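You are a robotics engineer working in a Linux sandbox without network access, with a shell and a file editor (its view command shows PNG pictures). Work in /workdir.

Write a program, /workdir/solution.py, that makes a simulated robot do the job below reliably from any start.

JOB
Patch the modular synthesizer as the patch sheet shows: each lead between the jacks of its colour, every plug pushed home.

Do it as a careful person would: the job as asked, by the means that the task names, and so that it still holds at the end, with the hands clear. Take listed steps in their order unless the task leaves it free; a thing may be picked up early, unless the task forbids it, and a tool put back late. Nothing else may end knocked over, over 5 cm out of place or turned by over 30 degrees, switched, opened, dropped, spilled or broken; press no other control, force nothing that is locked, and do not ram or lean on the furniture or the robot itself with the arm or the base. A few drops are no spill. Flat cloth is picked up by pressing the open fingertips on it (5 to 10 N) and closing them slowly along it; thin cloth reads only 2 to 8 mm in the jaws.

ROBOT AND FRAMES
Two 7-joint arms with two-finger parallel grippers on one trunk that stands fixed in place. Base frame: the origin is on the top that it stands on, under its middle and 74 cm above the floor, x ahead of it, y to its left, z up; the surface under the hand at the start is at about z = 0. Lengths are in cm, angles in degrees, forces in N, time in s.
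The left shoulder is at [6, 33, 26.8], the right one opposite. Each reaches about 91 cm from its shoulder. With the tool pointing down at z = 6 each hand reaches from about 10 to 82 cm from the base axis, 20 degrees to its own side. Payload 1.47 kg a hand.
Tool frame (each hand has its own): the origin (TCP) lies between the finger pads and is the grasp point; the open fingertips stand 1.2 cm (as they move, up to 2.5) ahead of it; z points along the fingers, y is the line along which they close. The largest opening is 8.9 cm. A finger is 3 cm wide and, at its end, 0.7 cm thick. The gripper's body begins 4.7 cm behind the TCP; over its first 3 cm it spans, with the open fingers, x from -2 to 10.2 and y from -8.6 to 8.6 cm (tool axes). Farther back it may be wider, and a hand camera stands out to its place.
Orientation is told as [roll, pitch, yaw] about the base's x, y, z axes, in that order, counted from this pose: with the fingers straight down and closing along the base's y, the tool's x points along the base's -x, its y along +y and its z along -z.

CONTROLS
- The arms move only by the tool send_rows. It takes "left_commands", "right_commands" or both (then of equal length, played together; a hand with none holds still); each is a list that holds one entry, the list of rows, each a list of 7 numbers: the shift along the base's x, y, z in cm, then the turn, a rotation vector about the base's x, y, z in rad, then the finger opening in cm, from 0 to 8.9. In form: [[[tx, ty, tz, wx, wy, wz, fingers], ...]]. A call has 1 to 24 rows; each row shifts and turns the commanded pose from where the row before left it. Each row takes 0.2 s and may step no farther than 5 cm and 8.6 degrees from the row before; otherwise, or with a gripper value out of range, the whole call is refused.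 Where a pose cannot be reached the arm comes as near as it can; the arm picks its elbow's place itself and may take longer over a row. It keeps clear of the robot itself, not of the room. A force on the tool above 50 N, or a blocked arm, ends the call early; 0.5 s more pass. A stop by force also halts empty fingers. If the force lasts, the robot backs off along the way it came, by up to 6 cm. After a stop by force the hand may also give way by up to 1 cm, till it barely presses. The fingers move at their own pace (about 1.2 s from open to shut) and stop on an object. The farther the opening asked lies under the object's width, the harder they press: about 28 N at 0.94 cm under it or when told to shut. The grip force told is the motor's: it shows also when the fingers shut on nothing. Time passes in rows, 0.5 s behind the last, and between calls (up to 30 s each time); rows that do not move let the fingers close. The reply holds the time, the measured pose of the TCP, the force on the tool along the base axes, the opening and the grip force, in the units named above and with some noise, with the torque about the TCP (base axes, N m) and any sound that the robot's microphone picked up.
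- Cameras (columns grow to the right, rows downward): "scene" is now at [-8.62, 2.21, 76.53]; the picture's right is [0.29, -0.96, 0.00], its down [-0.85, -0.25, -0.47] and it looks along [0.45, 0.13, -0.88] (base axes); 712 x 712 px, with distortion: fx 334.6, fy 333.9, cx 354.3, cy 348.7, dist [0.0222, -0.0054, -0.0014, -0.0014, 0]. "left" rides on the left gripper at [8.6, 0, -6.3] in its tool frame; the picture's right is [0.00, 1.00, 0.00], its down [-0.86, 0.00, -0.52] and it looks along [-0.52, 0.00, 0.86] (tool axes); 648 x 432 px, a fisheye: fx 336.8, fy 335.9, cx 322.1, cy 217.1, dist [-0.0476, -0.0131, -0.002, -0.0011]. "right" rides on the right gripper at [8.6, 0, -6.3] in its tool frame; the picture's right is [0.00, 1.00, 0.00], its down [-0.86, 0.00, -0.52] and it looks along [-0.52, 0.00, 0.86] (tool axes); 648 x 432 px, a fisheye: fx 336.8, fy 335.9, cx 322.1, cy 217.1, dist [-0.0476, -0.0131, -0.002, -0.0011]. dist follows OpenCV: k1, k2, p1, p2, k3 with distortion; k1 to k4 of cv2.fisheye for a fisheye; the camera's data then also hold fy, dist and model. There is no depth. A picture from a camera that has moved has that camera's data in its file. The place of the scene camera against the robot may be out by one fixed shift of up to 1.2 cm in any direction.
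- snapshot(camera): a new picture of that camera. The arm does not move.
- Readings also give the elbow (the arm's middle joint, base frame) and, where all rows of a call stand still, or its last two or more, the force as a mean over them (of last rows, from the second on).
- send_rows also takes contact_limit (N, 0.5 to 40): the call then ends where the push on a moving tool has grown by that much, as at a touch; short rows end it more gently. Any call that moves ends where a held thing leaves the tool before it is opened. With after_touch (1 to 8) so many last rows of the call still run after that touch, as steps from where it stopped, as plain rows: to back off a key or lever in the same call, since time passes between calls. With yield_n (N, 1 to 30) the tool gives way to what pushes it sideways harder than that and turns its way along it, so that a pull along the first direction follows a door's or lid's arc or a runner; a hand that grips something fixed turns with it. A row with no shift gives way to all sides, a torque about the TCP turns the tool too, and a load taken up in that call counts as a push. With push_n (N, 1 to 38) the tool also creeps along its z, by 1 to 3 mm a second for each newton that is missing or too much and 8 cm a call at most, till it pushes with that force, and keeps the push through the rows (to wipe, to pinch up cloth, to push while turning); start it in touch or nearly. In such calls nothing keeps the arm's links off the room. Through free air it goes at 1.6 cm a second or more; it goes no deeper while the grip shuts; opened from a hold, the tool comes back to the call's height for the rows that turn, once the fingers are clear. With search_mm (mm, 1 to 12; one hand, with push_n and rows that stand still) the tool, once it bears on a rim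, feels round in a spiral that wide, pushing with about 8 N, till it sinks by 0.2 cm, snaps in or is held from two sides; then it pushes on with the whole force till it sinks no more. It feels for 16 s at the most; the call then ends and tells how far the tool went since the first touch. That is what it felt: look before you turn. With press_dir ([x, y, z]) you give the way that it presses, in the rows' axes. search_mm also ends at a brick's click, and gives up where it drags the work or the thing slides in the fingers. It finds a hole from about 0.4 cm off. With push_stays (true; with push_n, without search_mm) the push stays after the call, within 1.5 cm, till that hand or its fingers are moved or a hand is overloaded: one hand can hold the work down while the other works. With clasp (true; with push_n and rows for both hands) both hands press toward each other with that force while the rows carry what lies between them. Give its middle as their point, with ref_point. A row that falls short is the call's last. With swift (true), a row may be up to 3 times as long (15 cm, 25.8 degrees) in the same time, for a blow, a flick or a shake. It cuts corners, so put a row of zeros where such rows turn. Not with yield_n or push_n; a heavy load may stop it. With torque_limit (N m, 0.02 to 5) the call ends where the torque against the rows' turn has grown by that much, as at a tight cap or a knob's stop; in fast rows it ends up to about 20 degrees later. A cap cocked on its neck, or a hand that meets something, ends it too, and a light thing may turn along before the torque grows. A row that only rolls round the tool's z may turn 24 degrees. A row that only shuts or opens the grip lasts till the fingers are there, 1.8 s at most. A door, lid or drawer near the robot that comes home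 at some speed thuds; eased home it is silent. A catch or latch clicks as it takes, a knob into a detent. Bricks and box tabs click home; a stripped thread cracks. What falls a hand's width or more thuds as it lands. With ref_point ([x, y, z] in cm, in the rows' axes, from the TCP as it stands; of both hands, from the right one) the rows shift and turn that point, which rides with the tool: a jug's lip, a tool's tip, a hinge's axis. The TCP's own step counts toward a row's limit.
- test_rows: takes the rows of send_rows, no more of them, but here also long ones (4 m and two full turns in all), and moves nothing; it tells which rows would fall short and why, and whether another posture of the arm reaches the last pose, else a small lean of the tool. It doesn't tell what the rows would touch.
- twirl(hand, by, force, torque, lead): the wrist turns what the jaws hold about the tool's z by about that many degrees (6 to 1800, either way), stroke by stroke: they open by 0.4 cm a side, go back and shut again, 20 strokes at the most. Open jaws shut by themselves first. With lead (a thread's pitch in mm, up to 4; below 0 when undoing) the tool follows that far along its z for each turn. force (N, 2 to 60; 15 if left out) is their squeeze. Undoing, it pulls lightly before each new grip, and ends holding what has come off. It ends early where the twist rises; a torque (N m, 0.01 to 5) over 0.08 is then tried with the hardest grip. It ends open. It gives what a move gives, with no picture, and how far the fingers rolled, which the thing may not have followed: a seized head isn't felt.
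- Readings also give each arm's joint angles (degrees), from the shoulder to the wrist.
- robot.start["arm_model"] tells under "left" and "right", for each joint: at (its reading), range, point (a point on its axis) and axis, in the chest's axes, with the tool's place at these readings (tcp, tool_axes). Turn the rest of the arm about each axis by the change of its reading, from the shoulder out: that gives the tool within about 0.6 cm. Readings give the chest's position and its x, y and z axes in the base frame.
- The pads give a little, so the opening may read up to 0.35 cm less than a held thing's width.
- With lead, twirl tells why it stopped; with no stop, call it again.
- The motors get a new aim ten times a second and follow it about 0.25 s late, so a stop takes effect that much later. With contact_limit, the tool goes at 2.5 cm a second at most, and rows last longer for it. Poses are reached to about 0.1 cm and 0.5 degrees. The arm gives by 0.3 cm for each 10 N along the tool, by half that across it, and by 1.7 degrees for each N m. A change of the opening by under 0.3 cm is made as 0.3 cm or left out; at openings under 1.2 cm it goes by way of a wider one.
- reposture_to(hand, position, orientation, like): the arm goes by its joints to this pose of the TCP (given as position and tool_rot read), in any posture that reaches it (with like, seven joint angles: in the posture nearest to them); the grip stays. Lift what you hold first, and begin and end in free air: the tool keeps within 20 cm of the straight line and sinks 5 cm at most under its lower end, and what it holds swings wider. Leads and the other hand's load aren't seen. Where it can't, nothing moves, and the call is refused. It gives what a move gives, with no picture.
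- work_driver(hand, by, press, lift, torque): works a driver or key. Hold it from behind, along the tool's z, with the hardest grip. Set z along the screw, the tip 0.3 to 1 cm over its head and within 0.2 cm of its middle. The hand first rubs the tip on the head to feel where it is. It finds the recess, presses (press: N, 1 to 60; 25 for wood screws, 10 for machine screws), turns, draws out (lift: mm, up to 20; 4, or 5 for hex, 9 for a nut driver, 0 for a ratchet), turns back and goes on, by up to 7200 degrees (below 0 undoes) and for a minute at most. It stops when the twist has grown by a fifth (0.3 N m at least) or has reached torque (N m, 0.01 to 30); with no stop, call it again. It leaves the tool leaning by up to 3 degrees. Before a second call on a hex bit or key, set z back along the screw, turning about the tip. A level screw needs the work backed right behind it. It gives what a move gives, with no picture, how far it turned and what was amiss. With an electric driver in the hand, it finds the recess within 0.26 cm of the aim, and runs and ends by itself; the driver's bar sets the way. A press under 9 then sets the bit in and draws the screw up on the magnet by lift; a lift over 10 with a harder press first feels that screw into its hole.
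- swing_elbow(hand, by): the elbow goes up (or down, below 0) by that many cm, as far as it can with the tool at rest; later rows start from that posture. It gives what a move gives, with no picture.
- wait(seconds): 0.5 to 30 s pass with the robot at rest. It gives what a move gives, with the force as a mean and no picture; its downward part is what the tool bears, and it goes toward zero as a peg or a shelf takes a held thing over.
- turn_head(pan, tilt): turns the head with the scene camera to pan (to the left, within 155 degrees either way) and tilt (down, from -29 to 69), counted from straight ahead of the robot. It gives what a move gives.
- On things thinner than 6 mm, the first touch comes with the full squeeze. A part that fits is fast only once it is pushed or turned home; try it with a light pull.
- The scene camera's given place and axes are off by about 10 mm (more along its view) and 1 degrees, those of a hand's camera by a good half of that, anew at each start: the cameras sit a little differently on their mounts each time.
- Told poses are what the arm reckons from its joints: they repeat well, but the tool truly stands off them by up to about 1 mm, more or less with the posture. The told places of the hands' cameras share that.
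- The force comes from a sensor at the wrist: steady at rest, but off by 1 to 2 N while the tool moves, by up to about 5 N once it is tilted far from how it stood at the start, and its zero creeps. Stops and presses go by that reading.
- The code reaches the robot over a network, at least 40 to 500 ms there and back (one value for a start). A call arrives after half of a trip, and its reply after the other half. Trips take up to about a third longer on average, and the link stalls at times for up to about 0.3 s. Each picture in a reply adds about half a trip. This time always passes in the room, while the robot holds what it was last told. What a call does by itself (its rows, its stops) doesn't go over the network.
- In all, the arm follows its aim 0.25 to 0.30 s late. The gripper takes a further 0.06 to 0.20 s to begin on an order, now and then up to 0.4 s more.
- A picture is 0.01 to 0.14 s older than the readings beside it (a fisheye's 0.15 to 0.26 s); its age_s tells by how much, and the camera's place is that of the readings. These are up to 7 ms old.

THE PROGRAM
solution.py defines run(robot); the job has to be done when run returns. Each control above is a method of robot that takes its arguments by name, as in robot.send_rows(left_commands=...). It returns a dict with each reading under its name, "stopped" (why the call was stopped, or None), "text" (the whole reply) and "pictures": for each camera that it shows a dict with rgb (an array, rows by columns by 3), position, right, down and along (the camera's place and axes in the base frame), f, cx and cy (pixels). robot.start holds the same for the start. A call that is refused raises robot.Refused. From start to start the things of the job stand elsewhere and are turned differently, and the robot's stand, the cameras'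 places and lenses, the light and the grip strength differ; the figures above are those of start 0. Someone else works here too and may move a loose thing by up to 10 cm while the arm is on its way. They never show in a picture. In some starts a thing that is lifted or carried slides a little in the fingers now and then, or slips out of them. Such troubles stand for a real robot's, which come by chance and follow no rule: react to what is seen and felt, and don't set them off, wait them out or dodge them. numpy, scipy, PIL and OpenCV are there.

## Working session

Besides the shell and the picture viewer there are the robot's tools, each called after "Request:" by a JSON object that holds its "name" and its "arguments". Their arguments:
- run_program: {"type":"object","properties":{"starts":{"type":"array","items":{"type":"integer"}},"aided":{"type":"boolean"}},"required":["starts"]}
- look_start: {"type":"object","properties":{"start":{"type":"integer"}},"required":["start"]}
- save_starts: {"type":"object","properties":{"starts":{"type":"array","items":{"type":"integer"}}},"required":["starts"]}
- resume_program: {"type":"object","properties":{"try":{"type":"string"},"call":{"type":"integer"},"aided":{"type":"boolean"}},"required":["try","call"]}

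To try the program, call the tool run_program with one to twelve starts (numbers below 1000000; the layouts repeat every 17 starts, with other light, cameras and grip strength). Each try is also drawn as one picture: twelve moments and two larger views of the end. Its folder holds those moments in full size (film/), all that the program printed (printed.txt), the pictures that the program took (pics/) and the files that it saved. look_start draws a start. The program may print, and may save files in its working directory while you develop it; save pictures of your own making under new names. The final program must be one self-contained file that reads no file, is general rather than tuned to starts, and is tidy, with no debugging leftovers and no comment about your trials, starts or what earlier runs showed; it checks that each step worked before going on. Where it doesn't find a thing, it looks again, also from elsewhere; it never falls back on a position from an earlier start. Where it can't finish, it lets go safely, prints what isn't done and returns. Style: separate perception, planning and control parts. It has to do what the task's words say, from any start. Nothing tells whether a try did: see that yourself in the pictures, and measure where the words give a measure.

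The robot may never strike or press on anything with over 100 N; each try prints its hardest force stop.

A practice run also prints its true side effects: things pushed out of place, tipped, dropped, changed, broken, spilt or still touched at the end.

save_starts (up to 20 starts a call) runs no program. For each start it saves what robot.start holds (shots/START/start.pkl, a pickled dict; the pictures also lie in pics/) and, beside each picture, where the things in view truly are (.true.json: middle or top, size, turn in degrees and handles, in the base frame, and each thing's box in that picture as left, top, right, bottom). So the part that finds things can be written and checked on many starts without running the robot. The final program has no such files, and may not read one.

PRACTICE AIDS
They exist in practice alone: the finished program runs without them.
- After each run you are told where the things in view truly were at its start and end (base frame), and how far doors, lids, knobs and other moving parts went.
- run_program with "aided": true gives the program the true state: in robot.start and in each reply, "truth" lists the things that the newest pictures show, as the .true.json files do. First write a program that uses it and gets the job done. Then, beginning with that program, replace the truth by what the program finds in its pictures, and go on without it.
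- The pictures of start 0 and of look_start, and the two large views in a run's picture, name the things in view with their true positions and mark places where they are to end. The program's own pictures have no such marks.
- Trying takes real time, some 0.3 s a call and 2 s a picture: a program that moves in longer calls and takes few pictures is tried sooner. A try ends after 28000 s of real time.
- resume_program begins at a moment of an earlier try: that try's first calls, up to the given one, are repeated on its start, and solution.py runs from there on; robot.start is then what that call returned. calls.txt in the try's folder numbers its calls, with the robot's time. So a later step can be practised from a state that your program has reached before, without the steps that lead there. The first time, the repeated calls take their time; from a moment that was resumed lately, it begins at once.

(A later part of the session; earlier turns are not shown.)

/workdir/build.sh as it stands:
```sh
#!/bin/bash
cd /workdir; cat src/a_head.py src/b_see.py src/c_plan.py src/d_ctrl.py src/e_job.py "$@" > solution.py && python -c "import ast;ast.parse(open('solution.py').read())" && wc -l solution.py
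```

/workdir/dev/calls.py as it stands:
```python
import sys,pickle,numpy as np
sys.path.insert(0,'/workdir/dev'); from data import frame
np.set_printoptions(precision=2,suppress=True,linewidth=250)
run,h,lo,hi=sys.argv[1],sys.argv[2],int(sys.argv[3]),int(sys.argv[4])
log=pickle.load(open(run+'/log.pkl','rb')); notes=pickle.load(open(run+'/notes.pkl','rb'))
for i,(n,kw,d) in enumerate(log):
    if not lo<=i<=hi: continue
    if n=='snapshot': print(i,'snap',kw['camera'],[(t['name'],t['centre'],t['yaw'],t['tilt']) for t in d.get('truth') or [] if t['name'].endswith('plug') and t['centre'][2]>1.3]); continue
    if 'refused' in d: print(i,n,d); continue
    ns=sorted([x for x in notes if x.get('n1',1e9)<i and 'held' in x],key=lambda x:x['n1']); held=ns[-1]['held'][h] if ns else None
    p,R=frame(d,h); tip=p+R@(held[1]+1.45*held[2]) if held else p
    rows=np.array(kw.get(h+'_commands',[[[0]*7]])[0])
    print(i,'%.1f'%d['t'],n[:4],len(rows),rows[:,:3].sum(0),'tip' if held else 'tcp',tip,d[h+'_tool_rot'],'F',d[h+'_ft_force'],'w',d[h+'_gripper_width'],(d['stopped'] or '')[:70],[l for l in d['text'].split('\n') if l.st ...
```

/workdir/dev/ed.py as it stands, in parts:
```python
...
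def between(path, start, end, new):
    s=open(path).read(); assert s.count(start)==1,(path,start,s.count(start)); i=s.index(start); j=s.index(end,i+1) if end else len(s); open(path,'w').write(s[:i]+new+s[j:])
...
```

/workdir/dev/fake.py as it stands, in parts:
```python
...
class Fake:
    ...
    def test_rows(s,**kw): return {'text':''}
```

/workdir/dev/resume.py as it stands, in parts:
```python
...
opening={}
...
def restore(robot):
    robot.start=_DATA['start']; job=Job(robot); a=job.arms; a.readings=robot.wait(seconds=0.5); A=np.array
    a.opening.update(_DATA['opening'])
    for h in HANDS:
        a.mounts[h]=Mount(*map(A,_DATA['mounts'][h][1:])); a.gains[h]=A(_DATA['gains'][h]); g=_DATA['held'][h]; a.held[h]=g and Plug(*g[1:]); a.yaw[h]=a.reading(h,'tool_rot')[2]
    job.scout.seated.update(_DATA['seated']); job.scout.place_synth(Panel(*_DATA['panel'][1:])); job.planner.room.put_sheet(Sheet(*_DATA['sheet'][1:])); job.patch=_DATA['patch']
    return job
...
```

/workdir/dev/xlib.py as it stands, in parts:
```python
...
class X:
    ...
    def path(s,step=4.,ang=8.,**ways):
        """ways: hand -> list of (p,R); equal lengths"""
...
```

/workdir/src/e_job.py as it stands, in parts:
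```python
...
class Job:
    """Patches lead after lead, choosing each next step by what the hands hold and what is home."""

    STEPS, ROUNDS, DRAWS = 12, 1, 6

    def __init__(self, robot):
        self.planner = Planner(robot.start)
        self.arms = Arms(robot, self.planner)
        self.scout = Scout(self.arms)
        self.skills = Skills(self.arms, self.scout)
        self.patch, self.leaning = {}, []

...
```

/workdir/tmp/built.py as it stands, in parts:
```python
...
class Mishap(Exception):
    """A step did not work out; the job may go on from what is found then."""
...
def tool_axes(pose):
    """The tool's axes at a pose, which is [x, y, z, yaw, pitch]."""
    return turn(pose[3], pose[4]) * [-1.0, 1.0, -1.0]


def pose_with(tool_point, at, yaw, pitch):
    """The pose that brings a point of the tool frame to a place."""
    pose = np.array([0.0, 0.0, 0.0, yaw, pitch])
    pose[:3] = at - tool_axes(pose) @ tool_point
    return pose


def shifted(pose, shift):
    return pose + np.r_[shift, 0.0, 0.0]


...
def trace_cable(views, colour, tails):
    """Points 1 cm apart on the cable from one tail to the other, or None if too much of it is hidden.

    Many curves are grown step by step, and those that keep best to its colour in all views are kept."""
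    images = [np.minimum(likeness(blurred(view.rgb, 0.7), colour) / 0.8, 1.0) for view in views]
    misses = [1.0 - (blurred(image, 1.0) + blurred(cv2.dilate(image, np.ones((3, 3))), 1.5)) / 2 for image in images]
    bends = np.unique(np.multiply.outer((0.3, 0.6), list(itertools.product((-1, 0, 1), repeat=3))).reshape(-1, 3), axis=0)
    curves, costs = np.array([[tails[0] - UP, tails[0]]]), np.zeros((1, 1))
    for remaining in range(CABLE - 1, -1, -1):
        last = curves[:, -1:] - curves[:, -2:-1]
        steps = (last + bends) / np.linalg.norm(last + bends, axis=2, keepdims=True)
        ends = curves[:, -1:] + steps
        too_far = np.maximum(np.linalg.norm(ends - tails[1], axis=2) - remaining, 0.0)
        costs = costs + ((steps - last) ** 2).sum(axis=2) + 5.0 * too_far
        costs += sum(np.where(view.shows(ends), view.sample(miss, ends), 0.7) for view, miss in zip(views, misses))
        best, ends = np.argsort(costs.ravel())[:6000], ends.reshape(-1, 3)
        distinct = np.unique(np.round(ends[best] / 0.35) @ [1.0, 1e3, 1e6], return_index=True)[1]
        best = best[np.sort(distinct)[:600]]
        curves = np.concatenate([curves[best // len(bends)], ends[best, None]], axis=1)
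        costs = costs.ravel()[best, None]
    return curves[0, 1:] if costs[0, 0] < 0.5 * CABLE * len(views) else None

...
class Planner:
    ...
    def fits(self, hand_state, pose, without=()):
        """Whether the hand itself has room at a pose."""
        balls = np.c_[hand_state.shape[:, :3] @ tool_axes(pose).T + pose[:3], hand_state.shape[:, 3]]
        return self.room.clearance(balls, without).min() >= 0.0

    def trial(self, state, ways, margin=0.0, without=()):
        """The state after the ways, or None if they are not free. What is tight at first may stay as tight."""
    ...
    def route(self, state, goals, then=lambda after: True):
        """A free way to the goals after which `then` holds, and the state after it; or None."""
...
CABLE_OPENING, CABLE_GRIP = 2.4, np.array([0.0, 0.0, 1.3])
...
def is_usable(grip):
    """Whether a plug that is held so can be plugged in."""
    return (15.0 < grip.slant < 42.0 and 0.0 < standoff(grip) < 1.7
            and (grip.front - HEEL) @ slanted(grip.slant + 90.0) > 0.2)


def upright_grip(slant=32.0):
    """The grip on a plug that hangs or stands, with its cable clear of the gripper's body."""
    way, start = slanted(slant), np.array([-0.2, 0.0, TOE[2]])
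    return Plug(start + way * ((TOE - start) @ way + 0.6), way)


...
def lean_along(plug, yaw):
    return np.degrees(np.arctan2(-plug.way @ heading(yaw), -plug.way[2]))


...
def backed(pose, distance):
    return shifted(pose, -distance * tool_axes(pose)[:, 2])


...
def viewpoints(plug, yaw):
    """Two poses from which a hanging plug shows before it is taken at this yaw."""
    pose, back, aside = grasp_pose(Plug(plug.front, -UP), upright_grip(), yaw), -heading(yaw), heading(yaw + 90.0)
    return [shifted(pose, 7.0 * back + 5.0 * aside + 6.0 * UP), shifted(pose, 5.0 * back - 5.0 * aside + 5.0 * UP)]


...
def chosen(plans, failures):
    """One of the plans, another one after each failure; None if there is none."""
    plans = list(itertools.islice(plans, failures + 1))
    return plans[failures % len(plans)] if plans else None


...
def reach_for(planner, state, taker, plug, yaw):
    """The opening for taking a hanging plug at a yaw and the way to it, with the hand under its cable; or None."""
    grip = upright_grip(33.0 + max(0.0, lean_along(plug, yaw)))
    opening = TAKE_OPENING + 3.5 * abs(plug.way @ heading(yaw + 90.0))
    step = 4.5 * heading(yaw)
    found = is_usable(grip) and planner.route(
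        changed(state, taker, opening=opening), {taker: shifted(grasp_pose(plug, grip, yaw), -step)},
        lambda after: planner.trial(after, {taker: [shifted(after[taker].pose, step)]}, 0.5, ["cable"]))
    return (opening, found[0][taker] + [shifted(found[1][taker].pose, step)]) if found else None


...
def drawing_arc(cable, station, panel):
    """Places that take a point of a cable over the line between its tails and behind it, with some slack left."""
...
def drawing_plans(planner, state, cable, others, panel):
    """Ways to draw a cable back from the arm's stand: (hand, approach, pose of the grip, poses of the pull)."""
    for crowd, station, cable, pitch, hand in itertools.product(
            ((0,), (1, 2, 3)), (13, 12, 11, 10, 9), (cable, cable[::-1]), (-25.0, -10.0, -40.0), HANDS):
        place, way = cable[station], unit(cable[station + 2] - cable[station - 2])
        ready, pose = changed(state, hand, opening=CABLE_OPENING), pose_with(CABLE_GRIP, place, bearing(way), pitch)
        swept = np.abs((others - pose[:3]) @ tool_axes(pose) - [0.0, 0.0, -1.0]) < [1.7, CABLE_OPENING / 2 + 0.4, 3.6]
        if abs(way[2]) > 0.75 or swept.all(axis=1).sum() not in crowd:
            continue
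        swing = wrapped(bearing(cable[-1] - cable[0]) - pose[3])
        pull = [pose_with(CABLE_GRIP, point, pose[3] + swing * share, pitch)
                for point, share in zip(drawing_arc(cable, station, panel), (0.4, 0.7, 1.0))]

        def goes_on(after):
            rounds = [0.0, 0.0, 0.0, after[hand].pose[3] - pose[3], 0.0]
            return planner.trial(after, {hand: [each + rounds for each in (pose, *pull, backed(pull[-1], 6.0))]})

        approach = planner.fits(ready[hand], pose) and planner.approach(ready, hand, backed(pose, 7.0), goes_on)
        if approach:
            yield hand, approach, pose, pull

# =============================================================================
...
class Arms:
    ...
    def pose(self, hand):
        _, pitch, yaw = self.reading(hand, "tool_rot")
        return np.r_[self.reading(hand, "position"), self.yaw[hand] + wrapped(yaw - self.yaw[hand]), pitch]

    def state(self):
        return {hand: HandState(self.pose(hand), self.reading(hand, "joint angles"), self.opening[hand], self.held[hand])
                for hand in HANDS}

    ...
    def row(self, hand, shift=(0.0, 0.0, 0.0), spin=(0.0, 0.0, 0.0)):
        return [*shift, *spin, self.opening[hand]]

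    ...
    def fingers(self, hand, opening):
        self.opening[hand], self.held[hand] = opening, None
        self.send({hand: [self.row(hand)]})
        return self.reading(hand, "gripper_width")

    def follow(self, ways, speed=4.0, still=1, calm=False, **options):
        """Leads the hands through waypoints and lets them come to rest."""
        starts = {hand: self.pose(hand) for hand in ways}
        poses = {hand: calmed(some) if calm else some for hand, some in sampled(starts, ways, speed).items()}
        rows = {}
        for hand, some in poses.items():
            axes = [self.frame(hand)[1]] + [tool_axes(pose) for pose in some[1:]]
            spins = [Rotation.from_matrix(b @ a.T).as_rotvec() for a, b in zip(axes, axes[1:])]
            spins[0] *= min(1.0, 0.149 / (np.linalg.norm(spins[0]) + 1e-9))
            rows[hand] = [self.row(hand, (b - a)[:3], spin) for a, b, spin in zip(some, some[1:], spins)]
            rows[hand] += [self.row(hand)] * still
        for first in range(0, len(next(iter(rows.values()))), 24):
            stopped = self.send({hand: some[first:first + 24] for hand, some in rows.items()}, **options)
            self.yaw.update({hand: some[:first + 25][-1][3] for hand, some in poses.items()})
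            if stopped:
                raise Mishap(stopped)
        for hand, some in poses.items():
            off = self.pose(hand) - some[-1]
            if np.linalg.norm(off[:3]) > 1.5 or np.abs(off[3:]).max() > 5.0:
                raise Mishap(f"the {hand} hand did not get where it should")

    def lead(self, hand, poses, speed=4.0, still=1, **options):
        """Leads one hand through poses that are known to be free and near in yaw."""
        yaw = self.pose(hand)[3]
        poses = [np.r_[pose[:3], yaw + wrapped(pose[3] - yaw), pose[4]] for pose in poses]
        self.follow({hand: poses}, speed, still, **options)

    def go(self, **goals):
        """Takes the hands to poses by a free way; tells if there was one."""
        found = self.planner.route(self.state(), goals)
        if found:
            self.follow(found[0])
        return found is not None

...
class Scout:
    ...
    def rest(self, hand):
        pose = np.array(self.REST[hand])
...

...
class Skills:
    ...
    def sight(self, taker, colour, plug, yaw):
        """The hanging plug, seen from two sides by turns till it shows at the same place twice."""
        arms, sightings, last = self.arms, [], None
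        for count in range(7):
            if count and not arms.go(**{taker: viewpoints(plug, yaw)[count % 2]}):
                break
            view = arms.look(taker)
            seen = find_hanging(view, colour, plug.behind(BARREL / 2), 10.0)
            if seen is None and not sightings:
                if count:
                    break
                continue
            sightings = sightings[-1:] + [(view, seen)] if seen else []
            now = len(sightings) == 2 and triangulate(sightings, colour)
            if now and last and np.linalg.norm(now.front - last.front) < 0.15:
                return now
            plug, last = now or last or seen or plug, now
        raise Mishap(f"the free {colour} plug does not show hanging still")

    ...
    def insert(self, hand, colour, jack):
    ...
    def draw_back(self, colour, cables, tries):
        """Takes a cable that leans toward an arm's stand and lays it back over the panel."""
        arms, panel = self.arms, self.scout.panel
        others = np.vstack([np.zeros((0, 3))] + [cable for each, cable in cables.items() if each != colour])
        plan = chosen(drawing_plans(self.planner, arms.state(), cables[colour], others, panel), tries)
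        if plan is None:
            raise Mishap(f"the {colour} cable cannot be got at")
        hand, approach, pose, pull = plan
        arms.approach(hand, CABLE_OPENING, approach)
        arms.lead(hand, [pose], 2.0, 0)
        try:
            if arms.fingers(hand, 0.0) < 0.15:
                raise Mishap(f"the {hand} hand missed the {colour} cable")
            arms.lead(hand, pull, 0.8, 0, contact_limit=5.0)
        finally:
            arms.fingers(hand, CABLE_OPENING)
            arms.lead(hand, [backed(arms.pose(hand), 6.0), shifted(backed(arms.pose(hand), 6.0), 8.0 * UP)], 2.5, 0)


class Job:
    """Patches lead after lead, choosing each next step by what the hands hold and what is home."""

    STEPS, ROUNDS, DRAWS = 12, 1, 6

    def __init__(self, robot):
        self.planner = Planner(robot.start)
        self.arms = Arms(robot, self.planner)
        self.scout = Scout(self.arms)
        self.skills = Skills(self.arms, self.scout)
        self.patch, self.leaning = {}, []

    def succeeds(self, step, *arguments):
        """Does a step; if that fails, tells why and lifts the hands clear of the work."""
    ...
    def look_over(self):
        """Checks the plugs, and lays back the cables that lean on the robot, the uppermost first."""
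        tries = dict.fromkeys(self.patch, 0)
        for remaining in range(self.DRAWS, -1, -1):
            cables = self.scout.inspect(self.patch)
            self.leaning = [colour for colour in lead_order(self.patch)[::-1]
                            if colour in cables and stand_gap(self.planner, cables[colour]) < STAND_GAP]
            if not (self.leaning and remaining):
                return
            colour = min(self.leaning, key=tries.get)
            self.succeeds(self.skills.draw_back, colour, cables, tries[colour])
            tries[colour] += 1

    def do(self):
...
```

```bash
cd /workdir; cat runs/024_start59/printed.txt runs/024_start61/printed.txt; python dev/notes.py runs/024_start59 200 224 | cut -c1-150; python dev/presses.py runs/024_start61 | cut -c1-200;  python dev/calls.py runs/024_start61 right 225 268 | cut -c1-150
```

```text
cpu 51.9 t 585.2
cpu 47.8 t 582.1
202 209 t367+8 sight (,right,red) -> Pl[28.52 -5.62 15.31][ 0.15 -0.09 -0.99]
203 203 t367+0 find_hanging (,red) -> Pl[28.69 -6.15 15.69][ 0.07  0.04 -1.  ]
205 205 t369+0 find_hanging (,red) -> Pl[29.17 -6.09 15.8 ][ 0.03  0.   -1.  ]
205 205 t369+0 triangulate (red) -> Pl[28.38 -5.48 15.22][ 0.13 -0.07 -0.99]
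207 207 t372+0 find_hanging (,red) -> Pl[28.61 -5.85 15.47][ 0.11 -0.01 -0.99]
207 207 t372+0 triangulate (red) -> Pl[28.5  -5.58 15.29][ 0.15 -0.09 -0.99]
209 209 t374+0 find_hanging (,red) -> Pl[28.96 -5.93 15.63][ 0.08 -0.03 -1.  ]
209 209 t374+0 triangulate (red) -> Pl[28.52 -5.62 15.31][ 0.15 -0.09 -0.99]
211 215 t379+9 let_go (,right) -> None
215 225 t388+17 take_other_end (,left,red) -> None
215 217 t388+4 hang (,left) -> None
218 223 t396+5 sight (,right,red) -> Pl[29.1  -5.55 16.32][ 0.15  0.48 -0.87]
219 219 t396+0 find_hanging (,red) -> Pl[29.08 -5.42 16.11][ 0.31  0.26 -0.91]
221 221 t398+0 find_hanging (,red) -> Pl[29.44 -5.75 16.46][ 0.35  0.39 -0.85]
221 221 t398+0 triangulate (red) -> Pl[29.07 -5.53 16.29][ 0.12  0.48 -0.87]
223 223 t400+0 find_hanging (,red) -> Pl[29.2  -5.65 16.28][ 0.35  0.25 -0.91]
223 223 t400+0 triangulate (red) -> Pl[29.1  -5.55 16.32][ 0.15  0.48 -0.87]
runs/024_start61
   r pur (5, 1) tilt 1 pecks 1 t26 Fz [ 6.6 10.2 12.8 15.4 17.7 10.6] side 3.5 
   l pur (4, 1) tilt 5 pecks 3 t28 Fz [ 6.6 10.5 14.6 10.6 14.3] side 1.7 
   r blu (5, 0) tilt 1 pecks 1 t28 Fz [ 6.4  9.8 13.2 15.5 15.9 12.5 13.4] side 4.0 
   l blu (3, 1) tilt 3 pecks 1 t21 Fz [ 7.5 12.  16.4 12.2 12. ] side 2.4 
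   r yel (3, 0) tilt 5 pecks 3 t38 Fz [ 6.   5.4 12.  13.8 15.3 17.4  8.6] side 4.2 
   l yel (0, 1) tilt 1 pecks 1 t21 Fz [ 6.  11.6 15.5 17.1  7.9] side 1.8 
   r red (2, 1) tilt 5 pecks 9 t67 Fz [ 4.7  5.1 11.5 14.4 15.7 10.3 11.4] side 6.2 
   l red (0, 0) tilt 1 pecks 1 t20 Fz [ 2.8 10.4 14.2  7.7] side 1.6 
   r gre (4, 0) tilt 1 pecks 1 t27 Fz [1.2 6.4 9.9 8. ] side 3.1 
   l gre (2, 0) tilt 4 pecks 3 t34 Fz [11.3 12.9 17.2  8.7 19.2  5.6] side 3.2 
225 snap right [('red plug', [26.7, 33.4, 14.8], -34.0, 5), ('red plug', [26.4, 50.5, 17.8], 120.0, 1), ('yellow plug', [26.2, 44.5, 6.4], 108.0, 1), 
226 371.0 send 6 [-0.46 -0.72 -5.99] tip [26.06 32.69  6.28] [0.0, -32.5, 150.0] F [0.3, 0.9, 1.9] w 1.12  
227 372.0 send 2 [ 0.03  0.   -0.57] tip [26.08 32.73  5.69] [0.0, -32.5, 150.0] F [0.6, 0.9, 2.2] w 1.12  
228 374.2 send 10 [ 0.   0.  -1.5] tip [26.12 32.79  5.18] [0.0, -32.5, 150.0] F [0.3, 0.6, 2.7] w 1.12 stopped in row 8 (right hand): the force on th
229 375.1 send 2 [0.  0.  0.5] tip [26.06 32.73  5.67] [0.0, -32.5, 150.0] F [0.6, 0.9, 1.9] w 1.12  
230 376.1 send 2 [0.38 0.57 0.04] tip [26.43 33.3   5.66] [0.0, -32.5, 150.0] F [0.1, 0.6, 1.5] w 1.12  
231 378.3 send 10 [ 0.   0.  -1.5] tip [26.43 33.26  5.18] [0.0, -32.5, 150.0] F [0.5, 0.6, 2.5] w 1.12 stopped in row 8 (right hand): the force on th
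232 379.2 send 2 [0.  0.  0.5] tip [26.46 33.28  5.69] [0.0, -32.5, 150.0] F [0.3, 1.0, 2.0] w 1.12  
233 380.2 send 2 [ 0.15 -0.08  0.02] tip [26.6  33.22  5.66] [0.0, -32.5, 150.0] F [0.4, 0.6, 1.8] w 1.12  
234 382.4 send 10 [ 0.   0.  -1.5] tip [26.61 33.24  5.16] [0.0, -32.5, 150.0] F [0.6, 0.8, 2.9] w 1.12 stopped in row 8 (right hand): the force on th
235 383.4 send 2 [0.  0.  0.5] tip [26.59 33.2   5.63] [0.0, -32.5, 150.0] F [0.3, 0.7, 1.9] w 1.12  
236 384.4 send 2 [-0.33  0.2   0.08] tip [26.28 33.39  5.73] [0.0, -32.5, 150.0] F [0.4, 1.0, 1.6] w 1.12  
237 386.6 send 10 [ 0.   0.  -1.5] tip [26.15 33.47  4.99] [0.0, -32.8, 150.1] F [0.3, 1.0, 1.4] w 1.12 stopped in row 9 (right hand): the force on th
238 387.6 send 2 [ 0.    0.   -0.28] tip [26.23 33.48  5.05] [-0.1, -33.0, 150.2] F [-0.3, 0.5, 5.4] w 1.12  
239 388.6 send 2 [-0.01 -0.01 -0.16] tip [26.23 33.48  5.04] [-0.1, -33.0, 150.3] F [-0.9, -0.1, 6.7] w 1.12  
240 389.6 send 2 [-0.02 -0.02 -0.11] tip [26.24 33.48  5.04] [-0.1, -33.0, 150.3] F [-0.9, -1.1, 8.1] w 1.12  
241 390.6 send 2 [0.   0.   0.17] tip [26.23 33.48  5.04] [-0.1, -33.0, 150.3] F [-0.6, -0.1, 6.5] w 1.12  
242 391.6 send 2 [0.  0.  0.5] tip [26.27 33.39  5.14] [0.0, -32.7, 150.1] F [0.5, 1.3, 1.4] w 1.12  
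243 392.6 send 2 [0.35 0.01 0.57] tip [26.53 33.42  5.73] [0.0, -32.8, 150.1] F [0.4, 0.8, 1.8] w 1.12  
244 394.7 send 10 [ 0.   0.  -1.5] tip [26.59 33.42  5.17] [0.0, -32.7, 150.1] F [0.4, 0.5, 2.6] w 1.12 stopped in row 8 (right hand): the force on th
245 395.7 send 2 [0.  0.  0.5] tip [26.56 33.43  5.66] [0.0, -32.8, 150.1] F [0.6, 1.1, 1.7] w 1.12  
246 396.6 send 2 [-0.12 -0.33  0.04] tip [26.48 33.07  5.72] [0.0, -32.8, 150.1] F [0.1, 0.8, 1.6] w 1.12  
247 398.7 send 10 [ 0.   0.  -1.5] tip [26.47 33.03  5.17] [0.1, -32.8, 150.1] F [0.0, 0.4, 2.9] w 1.12 stopped in row 8 (right hand): the force on th
248 399.7 send 2 [0.  0.  0.5] tip [26.48 33.04  5.68] [0.0, -32.8, 150.1] F [0.8, 0.9, 1.4] w 1.12  
249 400.7 send 2 [-0.04  0.46  0.02] tip [26.47 33.52  5.67] [0.0, -32.8, 150.1] F [0.4, 0.9, 1.5] w 1.12  
250 402.9 send 10 [ 0.   0.  -1.5] tip [26.46 33.51  5.18] [0.0, -32.8, 150.1] F [0.6, 0.7, 2.1] w 1.12 stopped in row 8 (right hand): the force on th
251 403.9 send 2 [0.  0.  0.5] tip [26.46 33.52  5.67] [0.0, -32.8, 150.1] F [0.1, 1.1, 1.7] w 1.12  
252 404.9 send 2 [-0.19 -0.32  0.03] tip [26.22 33.19  5.73] [0.0, -32.8, 150.1] F [0.5, 0.9, 1.6] w 1.12  
253 406.9 send 10 [ 0.   0.  -1.5] tip [26.23 33.16  5.17] [0.1, -32.7, 150.1] F [0.4, 0.5, 2.2] w 1.12 stopped in row 8 (right hand): the force on th
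254 407.9 send 2 [0.  0.  0.5] tip [26.25 33.19  5.68] [0.0, -32.8, 150.1] F [0.4, 1.1, 1.7] w 1.12  
255 408.9 send 2 [ 0.54 -0.09  0.02] tip [26.8  33.09  5.67] [0.0, -32.8, 150.1] F [0.3, 1.2, 1.7] w 1.12  
256 411.1 send 10 [ 0.   0.  -1.5] tip [26.83 33.12  5.16] [0.0, -32.7, 150.1] F [0.3, 0.6, 2.9] w 1.12 stopped in row 8 (right hand): the force on th
257 412.1 send 2 [0.  0.  0.5] tip [26.8  33.1   5.61] [0.0, -32.8, 150.1] F [0.5, 1.1, 1.7] w 1.12  
258 413.0 send 2 [-0.71  0.4   0.09] tip [26.06 33.5   5.76] [0.0, -32.8, 150.1] F [0.4, 1.0, 1.8] w 1.12  
259 415.6 send 10 [ 0.   0.  -1.5] tip [26.11 33.52  4.75] [0.0, -32.8, 150.1] F [0.5, 0.9, 2.5] w 1.12 stopped in row 10 (right hand): the force on t
260 416.6 send 2 [ 0.    0.   -0.45] tip [26.11 33.52  4.72] [-0.1, -32.8, 150.2] F [0.7, -0.9, 7.2] w 1.12  
261 417.6 send 2 [ 0.   -0.04 -0.37] tip [26.08 33.53  4.42] [-0.1, -33.0, 150.2] F [-0.1, -1.6, 7.6] w 1.12  
262 418.6 send 2 [-0.01 -0.05 -0.45] tip [26.08 33.55  4.42] [-0.1, -33.1, 150.3] F [-0.3, -5.2, 14.0] w 1.12  
263 419.6 send 2 [-0.02 -0.12 -0.26] tip [26.09 33.57  4.4 ] [-0.6, -33.4, 150.4] F [-0.1, -2.3, 16.9] w 1.12  
264 420.5 send 2 [-0.01 -0.06 -0.18] tip [26.1  33.57  4.38] [-0.6, -33.4, 150.4] F [-0.4, -2.9, 18.2] w 1.12  
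265 422.9 send 9 [0. 0. 0.] tip [26.2  33.5   4.02] [-0.7, -33.4, 150.0] F [1.0, -0.6, 12.8] w 1.12  
266 423.9 send 2 [ 0.01 -0.03 -0.39] tip [26.19 33.5   3.77] [-0.6, -33.3, 150.0] F [-0.1, -1.0, 13.9] w 1.12  ['heard: snap']
267 424.9 send 2 [0.   0.   0.29] tip [26.19 33.5   3.77] [-0.6, -33.3, 149.9] F [1.4, 0.0, 11.0] w 1.12  
268 426.5 send 1 [0. 0. 0.] tip [26.19 33.49  3.78] [-0.6, -33.3, 149.8] F [0.1, 1.1, 2.0] w 2.2  
```

```bash
cd /workdir; cat > tmp/e.py <<'EOF'
import sys; sys.path.insert(0,'dev'); from ed import *
# --- plans
sub(C,'''    grip = upright_grip(33.0 + max(0.0, lean_along(plug, yaw)))
''','''    lean = lean_along(plug, yaw)
    grip = upright_grip(np.clip(33.0 + lean, 33.0, 39.0))
''')
sub(C,'found = is_usable(grip) and planner.route(','found = lean < 12.0 and planner.route(')
sub(C,'(13, 12, 11, 10, 9), (cable','range(13, 6, -1), (cable')
sub(C,'''        pull = [pose_with(CABLE_GRIP, point, pose[3] + swing * share, pitch)
                for point, share in zip(drawing_arc(cable, station, panel), (0.4, 0.7, 1.0))]

        def goes_on(after):
            rounds = [0.0, 0.0, 0.0, after[hand].pose[3] - pose[3], 0.0]
            return planner.trial(after, {hand: [each + rounds for each in (pose, *pull, backed(pull[-1], 6.0))]})

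        approach = planner.fits(ready[hand], pose) and planner.approach(ready, hand, backed(pose, 7.0), goes_on)
        if approach:
            yield hand, approach, pose, pull
''','''        arc = list(zip([place, *drawing_arc(cable, station, panel)], (0.0, 0.4, 0.7, 1.0)))

        def pull(yaw):
            return [pose_with(CABLE_GRIP, point, yaw + swing * share, pitch) for point, share in arc]

        found = planner.route(ready, {hand: backed(pose, 7.0)},
                              lambda after: planner.trial(after, {hand: pull(after[hand].pose[3])}))
        if found:
            yield hand, found[0][hand], pull(found[1][hand].pose[3])
''')
sub(C,'(hand, approach, pose of the grip, poses of the pull)','(hand, way to it, poses from the grip on)')
# --- control
sub(D,'''            spins = [Rotation.from_matrix(b @ a.T).as_rotvec() for a, b in zip(axes, axes[1:])]
''','''            spins = [spin_between(a, b) for a, b in zip(axes, axes[1:])]
''')
sub(A,'def pose_with(','''def spin_between(axes, other):
    return Rotation.from_matrix(other @ axes.T).as_rotvec()


def pose_with(''')
sub(D,'    def lead(self, hand,','''    def in_reach(self, hand, poses):
        """Whether the robot itself tells that a hand can go through the poses."""
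        poses = [self.pose(hand), *poses]
        halves = [(a, (a + b) / 2, b) for a, b in zip(poses, poses[1:])]
        rows = [self.row(hand, (b - a)[:3], spin_between(tool_axes(a), tool_axes(b)))
                for leg in halves for a, b in zip(leg, leg[1:])]
        try:
            return "short" not in self.robot.test_rows(**{hand + "_commands": [np.array(rows).tolist()]})["text"]
        except self.robot.Refused:
            return False

    def lead(self, hand,''')
# --- job
between(E_,'''        plan = chosen(drawing_plans(''','class Job:','''        plans = drawing_plans(self.planner, arms.state(), cables[colour], others, panel)
        plan = chosen((plan for plan in plans if arms.in_reach(plan[0], plan[1] + plan[2])), tries)
        if plan is None:
            raise Mishap(f"the {colour} cable cannot be got at")
        hand, way, (grip, *pull) = plan
        arms.opening[hand] = CABLE_OPENING
        try:
            arms.follow({hand: way})
            arms.lead(hand, [grip], 2.0, 0)
            if arms.fingers(hand, 0.0) < 0.15:
                raise Mishap(f"the {hand} hand missed the {colour} cable")
            arms.lead(hand, pull, 0.8, 0, contact_limit=5.0)
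        finally:
            arms.fingers(hand, CABLE_OPENING)
            clear = backed(arms.pose(hand), 6.0)
            arms.lead(hand, [clear, shifted(clear, [2.0, 0.0, 8.0])], 2.5, 0)


''')
sub(E_,'''        arms, sightings, last = self.arms, [], None
        for count in range(7):
            if count and not arms.go(**{taker: viewpoints(plug, yaw)[count % 2]}):
                break
''','''        arms, sightings, last, expected = self.arms, [], None, plug
        for count in range(7):
            if count and not any(arms.go(**{taker: viewpoints(each, yaw)[count % 2]}) for each in (plug, expected)):
                break
''')
sub(E_,'''        tries = dict.fromkeys(self.patch, 0)
        for remaining''','''        for remaining''')
sub(E_,'''            colour = min(self.leaning, key=tries.get)
            self.succeeds(self.skills.draw_back, colour, cables, tries[colour])
            tries[colour] += 1
''','''            colour = min(self.leaning, key=self.drawn.count)
            self.succeeds(self.skills.draw_back, colour, cables, self.drawn.count(colour))
            self.drawn.append(colour)
''')
sub(E_,'self.patch, self.leaning = {}, []','self.patch, self.leaning, self.drawn = {}, [], []')
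EOF
python tmp/e.py; cat > tmp/x.py <<'EOF'
def run(robot):
    job=restore(robot); job.succeeds(job.look_over); print(job.leaning,job.drawn)
    job.scout.rest('left')
EOF
python dev/resume.py runs/024_start52 307 tmp/x.py
```

```text
(no output)
```

Request:
{"name": "resume_program", "arguments": {"try": "024_start52", "call": 307, "aided": true}}

```text
start 52: the program ran to its end; ended at 656 s after 61 calls; force stops 0; side effects: none; picture: runs/026_start52/film.png
truly, at the start (base frame, cm): red patch lead middle [26.5, 65.7, 0.8]; red plug middle [16.7, 67.4, 1.1], turned -88.0 degrees; red plug middle [16.8, 63.4, 1.1], turned -88.0 degrees; yellow patch lead middle [26.8, 57.8, 0.8]; yellow plug middle [17.0, 59.4, 1.1], turned -88.0 degrees; yellow plug middle [17.1, 55.4, 1.1], turned -88.0 degrees; green patch lead middle [24.5, 6.0, 0.8]; green plug middle [14.6, 7.5, 1.1], turned -87.0 degrees; green plug middle [14.8, 3.5, 1.1], turned -87.0 degrees; blue patch lead middle [24.8, -1.9, 0.8]; blue plug middle [15.0, -0.5, 1.1], turned -87.0 degrees; blue plug middle [15.3, -4.5, 1.1], turned -87.0 degrees; purple patch lead middle [25.3, -9.9, 0.8]; purple plug middle [15.5, -8.5, 1.1], turned -87.0 degrees; purple plug middle [15.7, -12.4, 1.1], turned -87.0 degrees; patch sheet middle [50.4, 27.6, 13.3], turned -96.0 degrees
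truly, at the end (base frame, cm): red patch lead middle [16.6, 43.4, 7.7]; red plug middle [17.6, 35.7, 6.4], turned -32.0 degrees; red plug middle [22.3, 46.6, 6.5], turned 105.0 degrees; yellow patch lead middle [17.8, 39.6, 10.1]; yellow plug middle [18.3, 46.8, 6.5], turned 111.0 degrees; yellow plug middle [21.3, 29.9, 6.4], turned -96.0 degrees; green patch lead middle [21.4, 27.7, 13.8]; green plug middle [21.6, 35.5, 6.4], turned -111.0 degrees; green plug middle [20.9, 24.4, 6.4], turned 76.0 degrees; blue patch lead middle [15.2, 24.1, 6.8]; blue plug middle [20.6, 18.9, 6.4], turned 77.0 degrees; blue plug middle [17.3, 30.2, 6.5], turned -174.0 degrees; purple patch lead middle [13.6, 21.4, 6.3]; purple plug middle [16.6, 19.1, 6.4], turned 78.0 degrees; purple plug middle [16.9, 24.6, 6.4], turned -176.0 degrees; teal t-shirt middle [27.3, 83.2, 4.8], its own corners (two of the hem, then the upper outer ends) [[28.1, 73.8, 0.7], [25.4, 84.2, 0.6], [40.2, 75.1, 1.6], [21.3, 76.3, 0.5]], the middle of its top edge [30.5, 94.2, 0.9], 12% lying open
Mishap: stopped in row 14 (left hand): the force on the tool changed by as much as was asked; the commanded pose now lies on the row's line, as far along as the tool got
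[] ['green', 'yellow']
cpu 40.5 t 656.3
```

```bash
cd /workdir; sed -i 's/STEPS, ROUNDS, DRAWS = 12, 1, 6/STEPS, ROUNDS, DRAWS = 12, 2, 6/' src/e_job.py; ./build.sh dev/hook.py; python dev/plansim.py 4 12
```

```text
1890 solution.py
4 [20.4 22. ] ok 10 t 452 swings 2 cpu 7.1
12 [23.6 22.9] ok 10 t 448 swings 2 cpu 5.6
```

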